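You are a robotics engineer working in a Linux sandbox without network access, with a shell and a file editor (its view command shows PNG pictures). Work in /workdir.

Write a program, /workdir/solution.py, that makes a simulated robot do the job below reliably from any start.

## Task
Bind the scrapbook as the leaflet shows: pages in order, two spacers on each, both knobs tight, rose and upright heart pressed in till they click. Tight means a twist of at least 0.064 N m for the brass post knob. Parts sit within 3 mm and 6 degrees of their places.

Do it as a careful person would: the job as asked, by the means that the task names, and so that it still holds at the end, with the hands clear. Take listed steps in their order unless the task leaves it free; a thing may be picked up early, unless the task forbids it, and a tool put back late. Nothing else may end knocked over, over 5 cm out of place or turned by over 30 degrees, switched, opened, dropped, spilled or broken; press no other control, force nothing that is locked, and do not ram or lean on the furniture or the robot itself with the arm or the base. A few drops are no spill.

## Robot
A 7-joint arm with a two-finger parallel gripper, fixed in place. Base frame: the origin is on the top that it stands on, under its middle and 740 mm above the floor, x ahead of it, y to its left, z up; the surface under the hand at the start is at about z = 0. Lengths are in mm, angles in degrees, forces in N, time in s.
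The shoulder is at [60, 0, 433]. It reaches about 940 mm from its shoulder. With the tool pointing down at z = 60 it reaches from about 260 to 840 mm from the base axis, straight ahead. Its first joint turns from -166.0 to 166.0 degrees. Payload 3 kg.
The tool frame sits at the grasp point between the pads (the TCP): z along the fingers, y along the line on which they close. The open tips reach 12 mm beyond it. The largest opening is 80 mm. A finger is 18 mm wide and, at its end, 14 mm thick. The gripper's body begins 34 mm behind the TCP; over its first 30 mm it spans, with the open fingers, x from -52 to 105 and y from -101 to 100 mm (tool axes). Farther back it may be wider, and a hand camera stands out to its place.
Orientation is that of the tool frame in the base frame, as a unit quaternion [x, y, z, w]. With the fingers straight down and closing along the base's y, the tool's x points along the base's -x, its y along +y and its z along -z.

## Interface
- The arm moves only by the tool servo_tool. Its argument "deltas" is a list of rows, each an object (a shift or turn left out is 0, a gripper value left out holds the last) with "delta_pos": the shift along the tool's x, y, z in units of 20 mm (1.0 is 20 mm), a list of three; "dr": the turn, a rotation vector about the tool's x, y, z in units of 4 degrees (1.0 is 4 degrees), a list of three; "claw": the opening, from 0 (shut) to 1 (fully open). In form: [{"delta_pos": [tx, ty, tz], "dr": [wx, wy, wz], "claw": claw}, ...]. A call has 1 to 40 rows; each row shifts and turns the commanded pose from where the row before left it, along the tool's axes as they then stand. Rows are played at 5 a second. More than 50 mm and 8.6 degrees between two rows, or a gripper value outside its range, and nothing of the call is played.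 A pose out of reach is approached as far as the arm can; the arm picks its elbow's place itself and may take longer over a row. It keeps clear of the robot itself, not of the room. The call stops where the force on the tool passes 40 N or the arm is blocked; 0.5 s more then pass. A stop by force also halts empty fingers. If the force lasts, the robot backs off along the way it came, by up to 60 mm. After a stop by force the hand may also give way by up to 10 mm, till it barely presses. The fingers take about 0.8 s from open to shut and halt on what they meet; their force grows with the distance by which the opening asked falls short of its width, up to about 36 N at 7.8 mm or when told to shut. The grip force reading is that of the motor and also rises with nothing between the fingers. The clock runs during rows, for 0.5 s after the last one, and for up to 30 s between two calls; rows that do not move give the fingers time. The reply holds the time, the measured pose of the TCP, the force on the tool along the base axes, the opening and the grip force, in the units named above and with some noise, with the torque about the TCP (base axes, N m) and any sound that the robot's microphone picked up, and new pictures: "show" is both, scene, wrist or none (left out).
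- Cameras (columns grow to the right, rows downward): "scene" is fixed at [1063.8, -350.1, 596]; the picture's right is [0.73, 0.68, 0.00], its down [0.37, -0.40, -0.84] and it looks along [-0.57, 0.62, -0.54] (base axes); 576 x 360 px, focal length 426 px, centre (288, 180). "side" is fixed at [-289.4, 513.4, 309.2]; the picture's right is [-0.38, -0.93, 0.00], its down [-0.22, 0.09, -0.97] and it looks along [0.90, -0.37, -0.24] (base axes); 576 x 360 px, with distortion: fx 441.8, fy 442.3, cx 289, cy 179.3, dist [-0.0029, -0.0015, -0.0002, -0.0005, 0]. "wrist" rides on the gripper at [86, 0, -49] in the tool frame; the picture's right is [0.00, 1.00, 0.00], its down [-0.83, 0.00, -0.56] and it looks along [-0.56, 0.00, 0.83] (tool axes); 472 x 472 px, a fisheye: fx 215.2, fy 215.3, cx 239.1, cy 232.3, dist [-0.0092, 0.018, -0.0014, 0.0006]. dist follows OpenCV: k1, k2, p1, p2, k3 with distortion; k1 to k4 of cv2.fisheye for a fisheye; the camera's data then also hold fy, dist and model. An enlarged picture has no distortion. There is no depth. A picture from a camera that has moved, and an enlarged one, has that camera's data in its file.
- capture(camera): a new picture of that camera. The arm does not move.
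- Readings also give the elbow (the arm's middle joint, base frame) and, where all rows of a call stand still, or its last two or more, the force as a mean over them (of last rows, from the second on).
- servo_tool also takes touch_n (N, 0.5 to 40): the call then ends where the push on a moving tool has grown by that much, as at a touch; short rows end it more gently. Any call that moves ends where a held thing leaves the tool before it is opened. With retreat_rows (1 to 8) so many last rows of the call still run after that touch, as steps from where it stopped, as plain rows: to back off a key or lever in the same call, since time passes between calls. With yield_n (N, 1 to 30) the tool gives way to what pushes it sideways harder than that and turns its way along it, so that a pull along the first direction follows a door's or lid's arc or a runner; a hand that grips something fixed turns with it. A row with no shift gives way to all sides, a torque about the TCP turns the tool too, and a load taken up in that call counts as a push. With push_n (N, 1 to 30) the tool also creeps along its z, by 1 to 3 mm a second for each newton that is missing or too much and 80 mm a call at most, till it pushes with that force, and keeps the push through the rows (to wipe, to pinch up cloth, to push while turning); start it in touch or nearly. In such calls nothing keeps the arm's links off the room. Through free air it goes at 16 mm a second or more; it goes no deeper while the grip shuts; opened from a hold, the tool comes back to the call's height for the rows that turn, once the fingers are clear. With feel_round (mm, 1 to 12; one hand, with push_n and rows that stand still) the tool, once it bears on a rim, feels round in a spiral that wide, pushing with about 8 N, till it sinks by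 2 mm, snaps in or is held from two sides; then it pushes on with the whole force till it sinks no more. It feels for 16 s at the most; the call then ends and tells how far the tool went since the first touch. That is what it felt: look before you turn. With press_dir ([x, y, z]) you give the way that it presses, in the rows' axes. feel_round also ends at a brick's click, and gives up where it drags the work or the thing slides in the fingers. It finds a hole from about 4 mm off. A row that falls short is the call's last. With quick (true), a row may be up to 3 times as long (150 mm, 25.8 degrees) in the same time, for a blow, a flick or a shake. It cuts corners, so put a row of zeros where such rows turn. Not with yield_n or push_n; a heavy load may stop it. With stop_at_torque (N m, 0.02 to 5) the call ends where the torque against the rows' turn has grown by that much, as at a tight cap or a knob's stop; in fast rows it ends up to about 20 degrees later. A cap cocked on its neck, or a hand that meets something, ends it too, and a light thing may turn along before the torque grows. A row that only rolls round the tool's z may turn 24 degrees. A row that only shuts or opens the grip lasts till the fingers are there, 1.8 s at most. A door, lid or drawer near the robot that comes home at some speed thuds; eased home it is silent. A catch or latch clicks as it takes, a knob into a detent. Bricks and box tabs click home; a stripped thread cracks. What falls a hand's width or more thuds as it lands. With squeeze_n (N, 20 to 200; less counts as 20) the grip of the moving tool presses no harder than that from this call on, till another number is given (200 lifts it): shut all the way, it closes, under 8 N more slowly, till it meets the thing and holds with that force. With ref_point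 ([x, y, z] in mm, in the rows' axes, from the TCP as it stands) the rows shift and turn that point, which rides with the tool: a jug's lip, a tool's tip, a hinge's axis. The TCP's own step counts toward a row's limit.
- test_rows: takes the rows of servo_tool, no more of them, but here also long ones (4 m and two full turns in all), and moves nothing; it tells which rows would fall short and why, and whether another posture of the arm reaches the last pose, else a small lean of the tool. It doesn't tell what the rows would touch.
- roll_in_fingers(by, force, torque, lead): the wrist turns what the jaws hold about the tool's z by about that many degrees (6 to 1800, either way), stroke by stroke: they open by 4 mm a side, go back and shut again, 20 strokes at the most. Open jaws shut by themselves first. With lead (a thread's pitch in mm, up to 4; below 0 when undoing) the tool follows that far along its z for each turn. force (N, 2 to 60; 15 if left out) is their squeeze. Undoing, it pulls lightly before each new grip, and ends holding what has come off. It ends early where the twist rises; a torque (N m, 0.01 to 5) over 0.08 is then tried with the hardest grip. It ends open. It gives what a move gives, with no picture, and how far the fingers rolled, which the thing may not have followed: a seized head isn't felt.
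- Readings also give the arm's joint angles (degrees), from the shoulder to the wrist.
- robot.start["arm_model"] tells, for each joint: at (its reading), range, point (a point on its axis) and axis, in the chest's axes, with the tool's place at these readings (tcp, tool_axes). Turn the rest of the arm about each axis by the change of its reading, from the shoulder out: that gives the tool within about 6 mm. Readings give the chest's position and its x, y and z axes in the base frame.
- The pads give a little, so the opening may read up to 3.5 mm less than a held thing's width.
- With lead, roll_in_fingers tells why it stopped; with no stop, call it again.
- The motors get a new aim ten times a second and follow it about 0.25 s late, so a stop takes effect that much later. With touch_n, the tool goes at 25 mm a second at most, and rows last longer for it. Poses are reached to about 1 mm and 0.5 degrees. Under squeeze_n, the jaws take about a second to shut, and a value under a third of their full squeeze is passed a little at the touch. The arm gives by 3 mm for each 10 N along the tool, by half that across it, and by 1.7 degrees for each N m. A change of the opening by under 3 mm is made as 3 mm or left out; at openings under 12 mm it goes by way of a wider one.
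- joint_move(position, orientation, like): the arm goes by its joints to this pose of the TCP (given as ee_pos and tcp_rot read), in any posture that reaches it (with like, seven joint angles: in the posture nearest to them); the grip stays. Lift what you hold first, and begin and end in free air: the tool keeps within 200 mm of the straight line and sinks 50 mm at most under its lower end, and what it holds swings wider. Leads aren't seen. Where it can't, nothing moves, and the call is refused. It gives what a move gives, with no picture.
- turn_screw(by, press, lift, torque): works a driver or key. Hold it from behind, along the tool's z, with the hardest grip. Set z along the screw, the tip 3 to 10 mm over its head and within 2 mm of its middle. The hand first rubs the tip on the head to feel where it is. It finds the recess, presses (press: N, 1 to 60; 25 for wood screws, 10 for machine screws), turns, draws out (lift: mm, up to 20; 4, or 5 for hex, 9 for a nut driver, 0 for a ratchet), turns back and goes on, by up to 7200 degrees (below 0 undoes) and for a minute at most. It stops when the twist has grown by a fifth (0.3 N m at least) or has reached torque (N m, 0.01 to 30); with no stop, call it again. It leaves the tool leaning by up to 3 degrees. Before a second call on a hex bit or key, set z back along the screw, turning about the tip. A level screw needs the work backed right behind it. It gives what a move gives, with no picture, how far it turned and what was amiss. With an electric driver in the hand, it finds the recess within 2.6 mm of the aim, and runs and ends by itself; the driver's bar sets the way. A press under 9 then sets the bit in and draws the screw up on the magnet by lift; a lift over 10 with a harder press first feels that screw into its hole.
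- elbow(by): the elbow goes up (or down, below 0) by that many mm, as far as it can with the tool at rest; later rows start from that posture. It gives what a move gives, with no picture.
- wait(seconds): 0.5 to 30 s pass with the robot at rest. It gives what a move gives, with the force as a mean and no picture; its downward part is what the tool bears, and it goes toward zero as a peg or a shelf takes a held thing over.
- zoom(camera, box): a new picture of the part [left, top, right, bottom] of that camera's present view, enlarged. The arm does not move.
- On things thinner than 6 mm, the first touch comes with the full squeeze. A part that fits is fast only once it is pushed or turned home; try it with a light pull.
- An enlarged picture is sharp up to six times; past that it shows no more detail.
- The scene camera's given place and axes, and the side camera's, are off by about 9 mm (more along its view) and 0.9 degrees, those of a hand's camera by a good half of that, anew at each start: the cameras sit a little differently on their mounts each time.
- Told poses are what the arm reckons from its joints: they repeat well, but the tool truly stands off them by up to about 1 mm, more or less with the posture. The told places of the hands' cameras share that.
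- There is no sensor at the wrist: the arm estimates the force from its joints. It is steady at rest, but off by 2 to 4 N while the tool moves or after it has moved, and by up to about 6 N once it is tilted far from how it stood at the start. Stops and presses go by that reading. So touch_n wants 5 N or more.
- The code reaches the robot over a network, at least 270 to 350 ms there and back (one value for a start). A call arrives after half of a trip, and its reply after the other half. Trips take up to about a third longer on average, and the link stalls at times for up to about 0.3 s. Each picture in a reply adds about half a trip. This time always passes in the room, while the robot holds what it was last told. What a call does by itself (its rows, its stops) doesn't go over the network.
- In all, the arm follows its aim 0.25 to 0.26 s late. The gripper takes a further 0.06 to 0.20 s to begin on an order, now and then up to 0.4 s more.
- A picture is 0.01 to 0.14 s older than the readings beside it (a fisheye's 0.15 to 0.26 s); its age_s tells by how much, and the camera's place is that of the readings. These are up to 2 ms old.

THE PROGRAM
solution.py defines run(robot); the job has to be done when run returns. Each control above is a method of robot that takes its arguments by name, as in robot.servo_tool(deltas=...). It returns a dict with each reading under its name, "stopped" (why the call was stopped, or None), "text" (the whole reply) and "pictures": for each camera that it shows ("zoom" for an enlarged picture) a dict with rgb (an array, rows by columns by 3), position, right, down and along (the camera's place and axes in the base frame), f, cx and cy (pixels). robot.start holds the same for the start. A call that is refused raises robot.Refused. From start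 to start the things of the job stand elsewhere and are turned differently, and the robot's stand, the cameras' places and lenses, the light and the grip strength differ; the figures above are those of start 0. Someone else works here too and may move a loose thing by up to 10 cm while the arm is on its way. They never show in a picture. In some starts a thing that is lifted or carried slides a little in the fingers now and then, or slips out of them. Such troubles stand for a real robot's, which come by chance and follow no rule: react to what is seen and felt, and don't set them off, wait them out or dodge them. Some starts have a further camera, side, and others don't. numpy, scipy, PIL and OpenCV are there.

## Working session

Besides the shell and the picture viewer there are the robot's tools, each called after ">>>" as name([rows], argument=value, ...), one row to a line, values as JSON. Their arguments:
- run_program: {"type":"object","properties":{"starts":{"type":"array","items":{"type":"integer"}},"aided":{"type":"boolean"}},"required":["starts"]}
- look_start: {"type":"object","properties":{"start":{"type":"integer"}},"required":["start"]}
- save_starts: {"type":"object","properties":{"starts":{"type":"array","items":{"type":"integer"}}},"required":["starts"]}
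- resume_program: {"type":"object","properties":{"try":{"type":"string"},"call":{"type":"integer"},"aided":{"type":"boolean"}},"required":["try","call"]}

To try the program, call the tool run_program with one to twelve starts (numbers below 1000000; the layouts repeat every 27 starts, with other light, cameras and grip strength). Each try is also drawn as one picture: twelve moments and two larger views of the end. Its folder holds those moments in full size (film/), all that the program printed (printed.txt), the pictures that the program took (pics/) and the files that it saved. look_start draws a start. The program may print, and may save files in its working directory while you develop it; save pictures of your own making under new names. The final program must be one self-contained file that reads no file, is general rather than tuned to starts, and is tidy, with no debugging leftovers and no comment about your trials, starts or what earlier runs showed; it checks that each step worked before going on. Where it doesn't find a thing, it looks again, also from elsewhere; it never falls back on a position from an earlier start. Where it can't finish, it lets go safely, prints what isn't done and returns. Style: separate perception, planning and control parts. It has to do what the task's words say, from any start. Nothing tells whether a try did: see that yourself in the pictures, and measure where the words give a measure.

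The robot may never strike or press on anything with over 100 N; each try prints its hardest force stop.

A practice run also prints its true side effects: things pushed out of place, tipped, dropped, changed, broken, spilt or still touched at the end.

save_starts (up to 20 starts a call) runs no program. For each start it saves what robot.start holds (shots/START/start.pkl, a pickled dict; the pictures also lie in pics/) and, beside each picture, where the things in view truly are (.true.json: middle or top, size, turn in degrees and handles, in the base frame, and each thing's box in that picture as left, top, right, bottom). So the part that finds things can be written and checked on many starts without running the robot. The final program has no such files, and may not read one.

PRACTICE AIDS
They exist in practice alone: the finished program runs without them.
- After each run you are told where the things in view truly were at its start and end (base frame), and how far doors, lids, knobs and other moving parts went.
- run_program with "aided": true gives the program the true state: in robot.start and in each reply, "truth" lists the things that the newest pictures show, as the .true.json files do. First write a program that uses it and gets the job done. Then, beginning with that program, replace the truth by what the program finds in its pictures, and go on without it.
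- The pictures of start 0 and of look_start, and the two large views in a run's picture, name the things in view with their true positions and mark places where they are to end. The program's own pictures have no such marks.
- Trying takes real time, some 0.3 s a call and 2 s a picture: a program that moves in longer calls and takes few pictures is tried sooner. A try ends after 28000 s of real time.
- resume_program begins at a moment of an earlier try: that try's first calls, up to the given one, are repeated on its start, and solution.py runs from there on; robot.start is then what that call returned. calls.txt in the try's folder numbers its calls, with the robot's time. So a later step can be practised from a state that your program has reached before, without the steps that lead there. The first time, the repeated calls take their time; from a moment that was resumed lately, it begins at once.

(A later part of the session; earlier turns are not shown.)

```bash
cd /workdir; ls; wc -l src/*.py; cat dev/build.sh; cat src/a_head.py src/b_kit.py
```

```text
dev
pics
runs
shots
solution.py
src
start0
tmp
  156 src/a_head.py
  257 src/b_kit.py
  153 src/c_view.py
  139 src/d_fit.py
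  401 src/e_find.py
  279 src/f_plan.py
  125 src/g_arm.py
  480 src/h_job.py
 1990 total
#!/bin/bash
cd /workdir; cat src/*.py > tmp/all.py; if [ "$1" = final ]; then cp tmp/all.py solution.py; else cat tmp/all.py dev/rec.py $1 > solution.py; fi; python -m pyflakes solution.py 2>/dev/null; python -c "import ast;ast.parse(open('solution.py').read())"; wc -l solution.py
"""Binds the scrapbook: four pages with two spacers each, front cover, two knobs, rose and heart.

Lengths are in mm, angles in degrees, forces in N. A pose is a 4 x 4 matrix in the base frame.
The file has five parts: geometry and the kit's measures, perception, planning, control, the job.
"""
import functools
import itertools
from collections import namedtuple
from dataclasses import dataclass

import cv2
import numpy as np
from scipy.spatial import ConvexHull
from scipy.spatial.transform import Rotation

cv2.setNumThreads(1)


class Trouble(Exception):
    """A step did not work out; the caller may look again and try anew."""


# ======================================================================================
# Geometry
# ======================================================================================

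X, Y, UP = np.eye(3)


def unit(v):
    v = np.asarray(v, float)
    return v / (np.linalg.norm(v, axis=-1, keepdims=True) + 1e-12)


def wrap(degrees):
    return (degrees + 180.0) % 360.0 - 180.0


def bearing(v):
    return float(np.degrees(np.arctan2(v[1], v[0])))


def angle(a, b):
    return float(np.degrees(np.arccos(np.clip(unit(a) @ unit(b), -1, 1))))


def spin(axis, degrees):
    return cv2.Rodrigues(np.asarray(axis, float) * np.radians(degrees))[0]


def turn_between(a, b):
    """The shortest rotation that takes direction a to direction b."""
    axis = np.cross(a, b)
    if np.linalg.norm(axis) < 1e-9:
        axis = np.cross(a, X if abs(a[0]) < 0.9 else Y)
    return spin(unit(axis), angle(a, b))


def pose(axes=np.eye(3), at=(0, 0, 0)):
    matrix = np.eye(4)
    matrix[:3, :3], matrix[:3, 3] = axes, at
    return matrix


def level_pose(at, yaw):
    return pose(spin(UP, yaw), at)


def apply(matrix, points):
    return np.asarray(points, float) @ matrix[:3, :3].T + matrix[:3, 3]


def shifted(matrix, by):
    return pose(matrix[:3, :3], matrix[:3, 3] + by)


def raised(matrix, by):
    return shifted(matrix, by * UP)


def backed(hand, by):
    """The hand drawn back along its own fingers."""
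    return shifted(hand, -by * hand[:3, 2])


def at_height(point, eye, height):
    """Where the line of sight from the eye through a point reaches a height."""
    return eye + (point - eye) * (eye[2] - height) / (eye[2] - point[2])


def level_distance(a, b):
    return float(np.hypot(a[0] - b[0], a[1] - b[1]))


def tilt(matrix):
    return angle(matrix[:3, 2], UP)


def yaw(matrix):
    return bearing(matrix[:3, 0])


def apart(a, b):
    """Distance and angle between two poses."""
    turn = np.linalg.norm(Rotation.from_matrix(a[:3, :3].T @ b[:3, :3]).as_rotvec(degrees=True))
    return float(np.linalg.norm(a[:3, 3] - b[:3, 3])), float(turn)


def hand_axes(heading, pitch=0.0):
    """Fingers down, camera side towards the heading; a pitch above 0 lifts the camera side."""
    return spin(UP, heading) @ np.diag([1.0, -1.0, -1.0]) @ spin(Y, pitch)


def heading_of(hand):
    return bearing((hand[0, 0] - hand[1, 1], hand[1, 0] + hand[0, 1]))


def pitch_of(hand):
    return float(np.degrees(np.arcsin(np.clip(hand[2, 0], -1, 1))))


def line(a, b, step, turn_step, turn=None):
    """Poses from a (left out) to b on a straight line; turn says which way round the hand goes."""
    turn = wrap(heading_of(b) - heading_of(a)) if turn is None else turn
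    lean = Rotation.from_matrix(spin(UP, -turn) @ b[:3, :3] @ a[:3, :3].T).as_rotvec(degrees=True)
    shift = b[:3, 3] - a[:3, 3]
    count = int(np.ceil(max(np.linalg.norm(shift) / step,
                            np.hypot(turn, np.linalg.norm(lean)) / turn_step, 1)))
    return [pose(spin(UP, turn * t) @ spin(lean, t) @ a[:3, :3], a[:3, 3] + t * shift)
            for t in np.arange(1, count + 1) / count]


def ring(radius, z, count=24, at=(0.0, 0.0)):
    turn = np.arange(count) * 2 * np.pi / count
    return np.c_[at[0] + radius * np.cos(turn), at[1] + radius * np.sin(turn), np.full(count, z)]


def rectangle(x0, x1, y0, y1, z):
    return np.array([[x0, y0, z], [x1, y0, z], [x1, y1, z], [x0, y1, z]], float)


def lattice(x0, x1, y0, y1, z, step):
    xs, ys = (np.linspace(a, b, int(abs(b - a) / step) + 2) for a, b in ((x0, x1), (y0, y1)))
    return np.array([[x, y, z] for x in xs for y in ys])


def along(corners, step, closed=True):
    """Evenly spread points on a polygon, and the polygon's direction at each."""
    corners = np.vstack([corners, corners[:1]]) if closed else np.asarray(corners, float)
    sides = np.diff(corners, axis=0)
    ends = np.cumsum(np.linalg.norm(sides, axis=1))
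    count = max(2, int(ends[-1] / step))
    spots = (np.arange(count) + 0.5) * ends[-1] / count
    side = np.searchsorted(ends, spots)
    way = unit(sides[side])
    return corners[side + 1] - way * (ends[side] - spots)[:, None], way


# ======================================================================================
# Measures of the hand and of the kit
# ======================================================================================

def box(x0, x1, y0, y1, z0, z1):
    return np.array([x0, y0, z0], float), np.array([x1, y1, z1], float)


SHOULDER = np.array([60.0, 0.0, 433.0])
UPPER_ARM, FOREARM, WRIST_OFFSET = 326.6, 392.8, 88.0
CAMERA_ON_HAND = pose(spin(UP, 90) @ spin(X, -34.2), (86, 0, -49))
FIELD_COSINE = np.cos(np.radians(63))
FULL_OPENING, TIP = 80.0, 12.0
BODY_BOXES = [box(-22, 22, -101, 101, -60, -34), box(-32, 32, -104, 104, -104, -60),
              box(-53, -30, -35, 35, -95, -43), box(74, 110, -14, 14, -90, -45),
              box(30, 80, -7, 7, -100, -65), box(-45, 45, -95, 95, -150, -100)]


def finger_boxes(narrow, wide):
    """The room that both fingers take up between two openings, in the tool's axes."""
    boxes = []
    for half, thick, back, front in ((9, 14, -9, TIP), (10, 27, -34, -7)):
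        boxes += [box(-half, half, narrow / 2, wide / 2 + thick, back, front),
                  box(-half, half, -wide / 2 - thick, -narrow / 2, back, front)]
    return boxes


# How the tones (light, yellow, red) drop from the inside of an edge to its outside.
ANY, LIGHTER, GOLDEN = np.zeros(3), np.array([1.0, 0, 0]), np.array([0, 1.8, 0.7])


def edges(corners, step, cue=ANY, closed=True, foot=False):
    """Rows of point, direction, surface normal and cue along a counter-clockwise polygon.

    The polygon lies on a top face, or at the foot of a wall.
    """
    points, ways = along(corners, step, closed)
    normals = np.cross(ways, UP) if foot else np.tile(UP, (len(points), 1))
    return np.c_[points, ways, normals, np.tile(cue, (len(points), 1))]


def turned(rows, matrix):
    """Edge rows moved by a pose."""
    axes = matrix[:3, :3].T
    return np.c_[apply(matrix, rows[:, :3]), rows[:, 3:6] @ axes, rows[:, 6:9] @ axes, rows[:, 9:]]


def outline(body, eye, step, cue, gap):
    """Edge rows round a convex body, as an eye sees it."""
    local = (body - eye) @ turn_between(UP, unit(eye - body.mean(0)))
    flat = (local[:, :2] / local[:, 2:] * local[:, 2].mean()).astype(np.float32)
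    first = cv2.convexHull(flat, clockwise=False, returnPoints=False)[:, 0]
    second = np.roll(first, -1)
    spans = np.linalg.norm(flat[second] - flat[first], axis=1)
    spots = np.arange(step / 2, spans.sum(), step)
    side = np.minimum(np.searchsorted(spans.cumsum(), spots), len(spans) - 1)
    ways = body[second[side]] - body[first[side]]
    points = body[second[side]] - ways * ((spans.cumsum()[side] - spots) / spans[side])[:, None]
    return np.c_[points, unit(ways), 0 * ways, np.tile(cue, (len(ways), 1))][spans[side] < gap]


class Shape:
    """What a thing looks like: edges on its faces, and the outlines of convex bodies.

    A stretch of outline longer than the gap only bridges a hollow, and is no edge.
    The slack is how far the real edges may lie from these. A pin is a body under the
    plane z = 0, where the rest of the thing hides it from above.
    """

    def __init__(self, marks=(), bodies=(), cue=ANY, step=1.2, gap=np.inf, slack=0.4, pin=None):
        self.marks = np.vstack([np.zeros((0, 12)), *marks])
        self.bodies, self.cue, self.step = bodies, cue, step
        self.gap, self.slack, self.pin = gap, slack, pin

    def edges_seen_from(self, eye):
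        facing = np.sum(unit(eye - self.marks[:, :3]) * self.marks[:, 6:9], axis=1) > 0.12
        rows = [self.marks[facing]]
        rows += [outline(body, eye, self.step, self.cue, self.gap) for body in self.bodies]
        if self.pin is not None:
            pin = outline(self.pin, eye, self.step / 2, ANY, self.gap)
            crossing = pin[:, :2] - (eye[:2] - pin[:, :2]) * pin[:, 2:3] / max(eye[2], 1e-3)
            rows.append(pin[(np.linalg.norm(crossing, axis=1) > 12.5) & (pin[:, 2] < -0.5)])
        return np.vstack(rows)


def lathe(*profile, at=(0.0, 0.0)):
    """Points of a round body, from pairs of radius and height."""
    return np.vstack([ring(radius, z, at=at) for radius, z in profile])


FLIPPED = pose(spin(Y, 180))

# The book's frame lies on the mat midway between the posts; x runs to the tabs, y to the leaflet.
# A sheet's frame lies likewise on its underside, midway between its holes.
MAT_TOP, POST_TOP, POST_Y = 11.0, 66.0, 28.0
POST_SIDES = (('upper', POST_Y), ('lower', -POST_Y))
PAGE_THICK, COVER_THICK, BLOCK_THICK, SPACER_THICK, KNOB_HALF = 2.4, 4.0, 8.0, 8.0, 8.0
SOCKET_TOP = 2 * (COVER_THICK + BLOCK_THICK) + 4 * (PAGE_THICK + SPACER_THICK)
BLOCK = (37, 83, -33, 33)
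CARD = (42.35, 77.65, -27.6, 27.6)
PAGE = (-11.9, 107.9, -44.8, 44.8)
COVER = (-14.9, 110.9, -47.9, 47.9)
JIG = (-23.7, 119.7, -56.7, 56.7)
SPINE_X = 16.0
SOCKETS = {'heart': (60.0, 21.1), 'rose': (60.0, -12.0)}


def block_edges(thick):
    top = thick + BLOCK_THICK
    return [edges(rectangle(*CARD, top), 4, LIGHTER), edges(rectangle(*BLOCK, top), 4),
            edges(rectangle(*BLOCK, thick), 4, foot=True)]


def sheet_edges(extent, thick):
    holes = [edges(ring(3.35, thick, at=(0, y)), 2, -LIGHTER) for y in (-POST_Y, POST_Y)]
    return [*block_edges(thick), *holes, edges(rectangle(*extent, thick), 4),
            edges(rectangle(*extent, 0), 6, foot=True)]


def spine_edge(z):
    return edges([[SPINE_X, -44, z], [SPINE_X, 44, z]], 3, closed=False)


POSTS = [lathe((2.85, 13), (2.85, POST_TOP - 1), (2, POST_TOP), at=(0, y)) for y in (-POST_Y, POST_Y)]
BOOK_SHAPE = Shape([*block_edges(COVER_THICK), spine_edge(COVER_THICK), edges(rectangle(*JIG, 6.2), 4),
                    edges(rectangle(-15.9, 111.9, -48.9, 48.9, 6), 4, -LIGHTER)], POSTS, GOLDEN, 2.5)
PAGE_SHAPE = Shape([*sheet_edges(PAGE, PAGE_THICK), spine_edge(PAGE_THICK)])
COVER_SHAPE = Shape(sheet_edges(COVER, COVER_THICK) + [
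    edges(ring(radius, COVER_THICK + BLOCK_THICK, at=at), 2, cue)
    for at in SOCKETS.values() for radius, cue in ((2.2, -LIGHTER), (3.6, GOLDEN))])

# Spacer and knob have their frame in their middle; heart and rose have it where the pin begins.
SPACER_BODY = lathe((7.5, -4), (8, -3.5), (8, 3.5), (7.5, 4))
SPACER_FACE = np.vstack([edges(ring(7.55, 4), 1.5), edges(ring(4.3, 4), 1.5),
                         edges(ring(3.5, 3.3), 1.5)])
SPACER_SHAPE = Shape([SPACER_FACE, turned(SPACER_FACE, FLIPPED)], [SPACER_BODY])
KNOB_BODY = lathe((10.4, -6.5), (10.8, 2.7), (10.05, 6), (5, 7.1))
KNOB_BOSS = lathe((8, -KNOB_HALF), (8, 0))
KNOB_SHAPE = Shape([edges(ring(10.05, 6), 2), edges(ring(10.8, 2.7), 2, foot=True),
                    turned(np.vstack([edges(ring(10.4, 6.5), 2), edges(ring(3, 8), 1.5)]), FLIPPED)],
                   [KNOB_BODY], GOLDEN)
PIN = lathe((1.1, -7.8), (2, -6.7), (2, 0))
HEART_HALF = np.array([[0, -11.25], [2, -10.05], [4, -8.65], [6, -7.05], [7.9, -5.15], [9.9, -2.65],
                       [11.2, -0.25], [11.8, 1.35], [12, 2.95], [11.6, 5.15], [10.4, 7.15],
                       [8.6, 8.45], [6.1, 9.05], [4, 8.65], [2, 7.35], [0, 5.15]])
HEART_RIM = np.c_[np.vstack([HEART_HALF, HEART_HALF[-2:0:-1] * [-1, 1]]), np.zeros(30)]
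HEART_BODY = np.vstack([HEART_RIM, HEART_RIM + 7.7 * UP])
HEART_SHAPE = Shape([edges(HEART_RIM + 7.7 * UP, 1.5), turned(edges(HEART_RIM, 1.5), FLIPPED)],
                    [HEART_BODY], GOLDEN, gap=9, pin=PIN)
STAND_BODY = lathe((8, 0), (6, 13))
STANDS = [pose(at=(176, y, 0)) for y in (80, 145)]
ROSE_BODY = lathe((16.5, 0), (16.5, 11), (6, 15))
PETAL_TIPS = np.array([
    [-13.6, -6.1, 11.4], [-9.4, -6.1, 13.6], [-13.6, -9.1, 1.1], [-12.1, -9.5, 12], [-2.8, -14.9, 3.2],
    [0.7, -15.6, 3.6], [1.3, -15.4, 1.2], [9.6, -13.8, 5.3], [14.1, -12.6, 3], [16.4, -11, 2],
    [17.3, -8.2, 2.6], [17.2, 5.2, 10.5], [16.3, 5.9, 2.2], [17, 7, 10.2], [13.8, 9.3, 2.8],
    [11.2, 11.4, 8.7], [2.2, 16.4, 6.3], [2.2, 18.1, 0.9], [-0.1, 18.4, 0.9], [-3, 16, 5.7],
    [-11.8, 11.2, 7.8], [-13.4, 10.6, 3.8], [-15.6, 7, 1.5], [-16.5, 4.5, 1]])
ROSE_SHAPE = Shape([], [PETAL_TIPS], slack=0.6)
MAT = (-291.5, 387.5, -84.5, 185.5)

# The leaflet's frame lies on the table, in the middle of the line where its face would meet it.
LEAFLET_LEAN = pose(spin(X, 60))
LEAFLET_FACE = apply(LEAFLET_LEAN, rectangle(-210, 210, 4, 301, 0))
LEAFLET_SHAPE = Shape([turned(edges([[-210, 150, 0], [-210, 4, 0], [210, 4, 0], [210, 150, 0]], 6,
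                                    closed=False), LEAFLET_LEAN)])
ROBOT_STAND = np.vstack([rectangle(-250, 150, -131, 220, z) for z in (0, 101)])

# Colours, to draw what a thing looks like from above.
BROWN, TEAL, WOOD, TAN = (150, 125, 108), (150, 172, 160), (235, 190, 150), (215, 182, 145)
BEIGE, CREAM, WHITE, PRINT = (240, 222, 195), (235, 220, 195), (250, 244, 230), (220, 120, 135)
CARD_PATCHES = [(rectangle(*CARD, 0), WHITE), (ring(8, 0, at=(60, 1)), PRINT)]
AROUND_JIG = rectangle(-40, 136, -72, 68, 0)
BOOK_PATCHES = [(rectangle(-120, 220, -130, 190, 0), TEAL), (rectangle(-120, 220, *MAT[2:], 0), BROWN),
                (rectangle(*JIG, 0), WOOD), (rectangle(*COVER, 0), TAN),
                (rectangle(COVER[0], SPINE_X, *COVER[2:], 0), BEIGE), *CARD_PATCHES]


@dataclass(eq=False)
class Kind:
    """A kind of part: how it looks, how much room it takes, how it may lie and how it is held."""

    name: str
    shape: Shape
    solids: list  # convex bodies; the fingers take the first
    middle: np.ndarray
    depths: tuple  # how far beyond the TCP its middle may sit in the fingers, best first
    headings: tuple = (0,)  # of the hand on the part; a round part needs only one
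    rests: tuple = ((0, 0),)  # how it rests by itself, as tilt and direction; the usual way first
    leans: tuple = ()  # how else it may be found, propped on something
    cue: str = ''  # which tone gives a small part away
    patches: list = None  # how a sheet looks from above
    squeeze: float = 200

    def __post_init__(self):
        self.middle = np.array(self.middle, float)
        self.points = np.vstack(self.solids)
        self.radius = np.linalg.norm(self.points - self.middle, axis=1).max()
        self.round, self.sheet = len(self.headings) == 1, self.patches is not None


def slab(extent, bottom, top):
    return np.vstack([rectangle(*extent, bottom), rectangle(*extent, top)])


BEYOND_BOARD = slab((555, 700, -120, 200), -MAT_TOP, 40)  # other people's things lie there


def sheet(name, shape, extents, thick, patches):
    solids = [slab(BLOCK, thick, thick + BLOCK_THICK)] + [slab(one, 0, thick) for one in extents]
    return Kind(name, shape, solids, (60, 0, thick + BLOCK_THICK / 2), (9.2, 10.5, 12),
                (0, 180, 90, 270), patches=patches)


def page(colour_name, colour, tab_y):
    tab = (PAGE[1], 120, tab_y - 10, tab_y + 10)
    return sheet(colour_name + ' page', PAGE_SHAPE, [PAGE, tab], PAGE_THICK,
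                 [(rectangle(*PAGE, 0), colour), (rectangle(*tab, 0), colour),
                  (rectangle(PAGE[0], SPINE_X, *PAGE[2:], 0), BEIGE), *CARD_PATCHES])


PAGES = [page('pink', (235, 140, 160), -33), page('green', (160, 205, 170), -11),
         page('yellow', (250, 218, 120), 11), page('blue', (125, 160, 215), 33)]
FRONT_COVER = sheet('front cover', COVER_SHAPE, [COVER], COVER_THICK,
                    [(rectangle(*COVER, 0), CREAM), (rectangle(*BLOCK, 0), WHITE)])
SHEETS = [*PAGES, FRONT_COVER]
SPACER = Kind('spacer', SPACER_SHAPE, [SPACER_BODY], (0, 0, 0), (9.2, 7.5, 10.5, 12), cue='light',
              rests=((0, 0), (90, 0)), leans=((30, 0), (58, 0)))
KNOB = Kind('knob', KNOB_SHAPE, [KNOB_BODY, KNOB_BOSS], (0, 0, -2), (8, 6, 9.5, 11), cue='yellow',
            rests=((0, 0), (180, 0), (90, 0)), leans=((35, 0), (135, 0)))
HEART = Kind('heart', HEART_SHAPE, [HEART_BODY, PIN], (0, 2, 4), (8.5, 7, 10, 11.5),
             (90, 270, 0, 180, 45, 135, 225, 315), cue='yellow',
             rests=((41.5, 90), (0, 0), (180, 0), (90, 90)),
             leans=((44, -40), (44, 220), (38, 20), (38, 160), (90, -40), (90, 220)))
ROSE = Kind('rose', ROSE_SHAPE, [ROSE_BODY, PIN], (0, 0, 7), (3, 5), cue='red',
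            leans=((30, 0), (30, 120), (30, 240), (150, 0)), squeeze=20)
SMALL_PARTS = [SPACER, KNOB, HEART, ROSE]
CHARMS = [HEART, ROSE]

Step = namedtuple('Step', 'name kind seat')


def leaflet_steps():
    """The leaflet's steps in their order, each with its part's seat in the book's frame."""
    steps, height = [], COVER_THICK + BLOCK_THICK
    for kind in PAGES:
        steps.append(Step(kind.name, kind, pose(at=(0, 0, height))))
        height += PAGE_THICK + SPACER_THICK
        steps += [Step(f'{side} spacer on the {kind.name}', SPACER,
                       pose(at=(0, y, height - SPACER_THICK / 2))) for side, y in POST_SIDES]
    steps.append(Step('front cover', FRONT_COVER, pose(at=(0, 0, height))))
    height += COVER_THICK
    steps += [Step(f'{side} knob', KNOB, pose(at=(0, y, height + KNOB_HALF))) for side, y in POST_SIDES]
    return steps + [Step(kind.name, kind, pose(at=(*SOCKETS[kind.name], height + BLOCK_THICK)))
                    for kind in CHARMS]
```

```bash
cd /workdir; cat src/c_view.py src/d_fit.py
```

```text
# ======================================================================================
# Perception
# ======================================================================================

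def camera_pose(picture):
    u, _, v = np.linalg.svd(np.array([picture['right'], picture['down'], picture['along']]).T)
    return pose(u @ v, picture['position'])


def hand_pose(reply):
    return pose(Rotation.from_quat(reply['tcp_rot']).as_matrix(), reply['ee_pos'])


def tones(rgb):
    """Light, yellow and red as logarithms, so that exposure and colour cast only shift them."""
    red, green, blue = np.moveaxis(np.log(np.asarray(rgb, np.float32) + 14), -1, 0)
    return np.stack([(red + green + blue) / 3, green - blue, red - green], -1)


class Mount:
    """How the wrist camera sits on the hand, with the measured error of the told place."""

    def __init__(self, lens):
        self.lens, self.error = lens, np.eye(4)

    def camera(self, hand):
        return hand @ CAMERA_ON_HAND @ self.error


def to_pixels(lens, camera, points):
    """Where base frame points fall in a picture; points behind the camera fall far outside."""
    local = (np.asarray(points, float) - camera[:3, 3]) @ camera[:3, :3]
    radius = np.hypot(local[..., 0], local[..., 1]) + 1e-9
    if lens.get('model') == 'fisheye':
        off_axis = np.arctan2(radius, local[..., 2])
        spread = off_axis * np.polyval([*lens['dist'][::-1], 1], off_axis ** 2)
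    else:
        spread = radius / np.maximum(local[..., 2], 1e-3)
    focal = [lens['f'], lens.get('fy', lens['f'])]
    return local[..., :2] * (spread / radius)[..., None] * focal + [lens['cx'], lens['cy']]


def hidden_by_hand(hand, width, eye, points):
    """Which points have a finger or the gripper's body between them and the eye."""
    inverse = np.linalg.inv(hand)
    eye = apply(inverse, eye)
    way = apply(inverse, points) - eye + 1e-9
    hidden = np.zeros(way.shape[:-1], bool)
    for low, high in finger_boxes(width + 5, width + 5) + BODY_BOXES[:1]:
        near, far = (low - 1.5 - eye) / way, (high + 1.5 - eye) / way
        enter, leave = np.minimum(near, far).max(-1), np.maximum(near, far).min(-1)
        hidden |= (enter < leave) & (enter < 1) & (leave > 0)
    return hidden


class View:
    """One picture of the wrist camera, plain or enlarged."""

    def __init__(self, picture, mount, width):
        self.lens, self.mount, self.width = picture, mount, width
        self.hand = camera_pose(picture) @ np.linalg.inv(CAMERA_ON_HAND)
        self.blurred = {0: tones(picture['rgb'])}

    @property
    def camera(self):
        return self.mount.camera(self.hand)

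    @property
    def eye(self):
        return self.camera[:3, 3]

    def pixels(self, points):
        return to_pixels(self.lens, self.camera, points)

    def pixel_size(self, point):
        return np.linalg.norm(point - self.eye) / self.lens['f']

    def rays(self, pixels):
        """Base frame directions through pixels of an enlarged picture."""
        flat = (np.asarray(pixels, float) - [self.lens['cx'], self.lens['cy']]) / self.lens['f']
        return unit(np.concatenate([flat, np.ones_like(flat[..., :1])], -1)) @ self.camera[:3, :3].T

    def red_outline(self):
        """Pixels on the outline of whatever is deep red."""
        red = cv2.GaussianBlur(self.blurred[0][..., 2], (0, 0), 1)
        deepest, usual = np.percentile(red, (98.5, 30))
        mask = np.uint8(red > max(0.6 * deepest + 0.4 * usual, usual + 0.35))
        outlines = cv2.findContours(mask, cv2.RETR_EXTERNAL, cv2.CHAIN_APPROX_SIMPLE)[0]
        return np.vstack([np.zeros((0, 2))] + [one[:, 0] + 0.5 for one in outlines
                                               if cv2.contourArea(one) > 60])

    def sees(self, points):
        size = self.lens['rgb'].shape[1::-1]
        pixels = self.pixels(points)
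        inside = ((pixels > 2) & (pixels < np.subtract(size, 2))).all(-1)
        inside &= unit(points - self.eye) @ self.camera[:3, 2] > FIELD_COSINE
        return inside & ~hidden_by_hand(self.hand, self.width, self.eye, points)

    def tones_at(self, points, blur=0):
        """The tones at a two-dimensional array of points."""
        if blur not in self.blurred:
            self.blurred[blur] = cv2.GaussianBlur(self.blurred[0], (0, 0), blur)
        pixels = (self.pixels(points) - 0.5).astype(np.float32)
        return cv2.remap(self.blurred[blur], pixels[..., 0], pixels[..., 1], cv2.INTER_LINEAR,
                         borderMode=cv2.BORDER_REPLICATE)


class Plan:
    """What the views show of a level plane, drawn from above; rows run along the frame's y."""

    def __init__(self, views, frame, x_range, y_range, step):
        self.frame, self.corner, self.step = frame, np.array([x_range[0], y_range[0]]), step
        xs, ys = np.meshgrid(np.arange(*x_range, step), np.arange(*y_range, step))
        self.points = apply(frame, np.dstack([xs, ys, np.zeros_like(xs)]))
        self.tones = np.zeros(self.points.shape, np.float32)
        weights = np.zeros(xs.shape, np.float32)
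        for view in views:
            steep = unit(view.eye - self.points)[..., 2]
            weight = (view.sees(self.points) * np.maximum(steep, 0.05) ** 30).astype(np.float32)
            self.tones += view.tones_at(self.points) * weight[..., None]
            weights += weight
        self.seen = weights > 0
        self.tones[self.seen] /= weights[self.seen][:, None]
        if self.seen.any():
            self.tones[~self.seen] = np.median(self.tones[self.seen], axis=0)

    def cells(self, points):
        return (apply(np.linalg.inv(self.frame), points)[..., :2] - self.corner) / self.step

    def point(self, column, row):
        return apply(self.frame, [*(self.corner + self.step * np.array([column, row])), 0])

    def around(self, point, radius):
        """Rows and columns of the cells on a circle."""
        cells = np.round(self.cells(point + ring(radius, 0))).astype(int)
        return tuple(np.clip(cells[:, ::-1], 0, np.subtract(self.seen.shape, 1)).T)

    def shadow(self, solids, eye, grow):
        """The cells that convex solids hide from the eye."""
        hidden = np.zeros(self.seen.shape, np.uint8)
        for solid in solids:
            drop = np.maximum(eye[2] - solid[:, 2:], 5)
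            cast = eye + (solid - eye) * (eye[2] - self.frame[2, 3]) / drop
            cv2.fillConvexPoly(hidden, cv2.convexHull(np.int32(np.round(self.cells(cast)))), 1)
        return cv2.dilate(hidden, disc(grow / self.step)) > 0


def disc(radius):
    size = 2 * int(round(radius)) + 1
    return cv2.getStructuringElement(cv2.MORPH_ELLIPSE, (size, size))


FAINT_EDGE = 0.07


def find_edges(shape, place, view, reach):
    """Searches the picture across each of the shape's edges, up to reach mm to either side.

    Gives the edge points, the direction searched, how far off the edge was found, and how
    distinct it is (0 to 1).
    """
    rows = turned(shape.edges_seen_from(apply(np.linalg.inv(place), view.eye)), place)
    rows = rows[view.sees(rows[:, :3])]
    if not len(rows):
        return np.zeros((0, 8))
    points, cues = rows[:, :3], rows[:, 9:]
    across = unit(np.cross(rows[:, 3:6], view.eye - points))
    pixel = view.pixel_size(place[:3, 3])
    spacing = max(0.6 * pixel, reach / 9)
    count = max(3, int(round(reach / spacing)))
    offsets = np.arange(-count - 3, count + 4) * spacing
    blur = 0.75 * 2 ** max(0, int(round(np.log2(spacing / pixel))))
    profile = view.tones_at(points[:, None] + offsets[:, None] * across[:, None], blur)
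    drop = profile[:, :-4] - profile[:, 4:]
    strength = np.where(cues.any(1)[:, None], np.maximum(np.sum(drop * cues[:, None], -1), 0),
                        np.linalg.norm(drop * [1.0, 1.5, 1.5], axis=-1))
    before, here, after = strength[:, :-2], strength[:, 1:-1], strength[:, 2:]
    offsets = offsets[3:-3]
    distinct = here ** 2 / (here ** 2 + FAINT_EDGE ** 2) * ((here >= before) & (here > after))
    best = np.argmax(distinct * here ** 0.3 * np.exp(-(offsets / offsets[-1]) ** 2), axis=1)
    before, here, after, distinct = (a[np.arange(len(best)), best]
                                     for a in (before, here, after, distinct))
    between = np.clip((after - before) / (2 * (2 * here - before - after) + 1e-9), -0.5, 0.5)
    return np.c_[points, across, offsets[best] + between * spacing, distinct]


def find_petal_tips(shape, place, view, reach):
    """Like find_edges, for the rose: compares how far out its petals reach in every direction."""
    tips = apply(place, shape.bodies[0])
    middle = tips.mean(0)
    axes = turn_between(UP, unit(view.eye - middle))

    def flat(rays):
        local = rays @ axes
        return local[:, :2] / -local[:, 2:] * np.linalg.norm(view.eye - middle)

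    ways = ring(1, 0, 48)
    expected = flat(tips - view.eye) @ ways[:, :2].T
    seen = flat(view.rays(view.red_outline)) @ ways[:, :2].T
    seen = seen[(seen - expected.max(0)).max(1) < 3 + 2 * reach]
    offsets = seen.max(0, initial=-99) - expected.max(0)
    outermost = tips[expected.argmax(0)]
    found = np.c_[outermost, ways @ axes.T, offsets, np.abs(offsets) < 2 * reach]
    return found[view.sees(outermost)]


def moved(place, twist):
    """A pose after a small shift (mm) and a turn (rad) about its own origin."""
    return pose(cv2.Rodrigues(twist[3:])[0] @ place[:3, :3], place[:3, 3] + twist[:3])


def twist_between(a, b):
    return np.r_[b[:3, 3] - a[:3, 3], cv2.Rodrigues(b[:3, :3] @ a[:3, :3].T)[0][:, 0]]


def slopes(found, about):
    """How the edge offsets change with a twist about a point."""
    return np.c_[found[:, 3:6], np.cross(found[:, :3] - about, found[:, 3:6])]


def solve(slope, offsets, weights, scale, stiffness, pull):
    """Robust least squares, with springs that pull the unknowns towards given values."""
    step = np.zeros(slope.shape[1])
    for _ in range(4):
        weight = weights / (1 + ((offsets - slope @ step) / scale) ** 2) / (0.3 + scale) ** 2
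        step = np.linalg.solve(slope.T @ (slope * weight[:, None]) + stiffness,
                               slope.T @ (weight * offsets) + stiffness @ pull)
    return step


def springs(shift, turn, axes=np.eye(3)):
    """Stiffness for a pose known to within so many mm and degrees along the given axes."""
    stiffness = np.zeros((6, 6))
    stiffness[:3, :3] = axes @ np.diag(np.ones(3) / np.square(shift)) @ axes.T
    stiffness[3:, 3:] = axes @ np.diag(np.ones(3) / np.radians(turn) ** 2) @ axes.T
    return stiffness


LOOSE = springs(6, 20)


def evidence(shape, place, view, reach):
    return (find_petal_tips if shape is ROSE_SHAPE else find_edges)(shape, place, view, reach)


def support(shape, place, views, slack=0.0):
    """How many of the shape's edge points the pictures bear out, and how many are in view."""
    hits, count = 0.0, 0
    for view in views:
        near = max(slack, shape.slack, 1.3 * view.pixel_size(place[:3, 3]))
        found = evidence(shape, place, view, 2 * near)
        hits, count = hits + np.sum(found[:, 7] * np.exp(-(found[:, 6] / near) ** 2)), count + len(found)
    return float(hits), count


def agreement(shape, place, views, slack=0.0):
    """The share of the shape's edges that the pictures bear out."""
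    hits, count = support(shape, place, views, slack)
    return hits / max(count, 20)


def fit(shape, place, views, reaches, stiffness=LOOSE, anchor=None):
    """Moves a pose till the shape lies on what the views show; springs tie it to the anchor."""
    for reach in reaches if views else ():
        found = np.vstack([evidence(shape, place, view, reach) for view in views])
        pull = np.zeros(6) if anchor is None else twist_between(place, anchor)
        place = moved(place, solve(slopes(found, place[:3, 3]), found[:, 6], found[:, 7],
                                   reach / 3, stiffness, pull))
    return place


def calibrate(mount, shape, place, views, reaches):
    """Finds the camera's error on its mount together with the pose of a thing that lies level."""
    level = level_pose(place[:3, 3], yaw(place))
    stiffness = np.zeros((12, 12))
    stiffness[:6, :6], stiffness[6:, 6:] = springs((30, 30, 0.1), (0.03, 0.03, 10)), springs(8, 1)
    for reach in reaches:
        rows, slope = [], []
        for view in views:
            found = find_edges(shape, place, view, reach)
            by_camera = -slopes(found, view.eye) @ np.kron(np.eye(2), view.camera[:3, :3])
            rows.append(found)
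            slope.append(np.c_[slopes(found, place[:3, 3]), by_camera])
        found = np.vstack(rows)
        pull = np.r_[twist_between(place, level), twist_between(mount.error, np.eye(4))]
        step = solve(np.vstack(slope), found[:, 6], found[:, 7], reach / 3, stiffness, pull)
        place = moved(place, step[:6])
        mount.error = mount.error @ moved(np.eye(4), step[6:])
    return place
```

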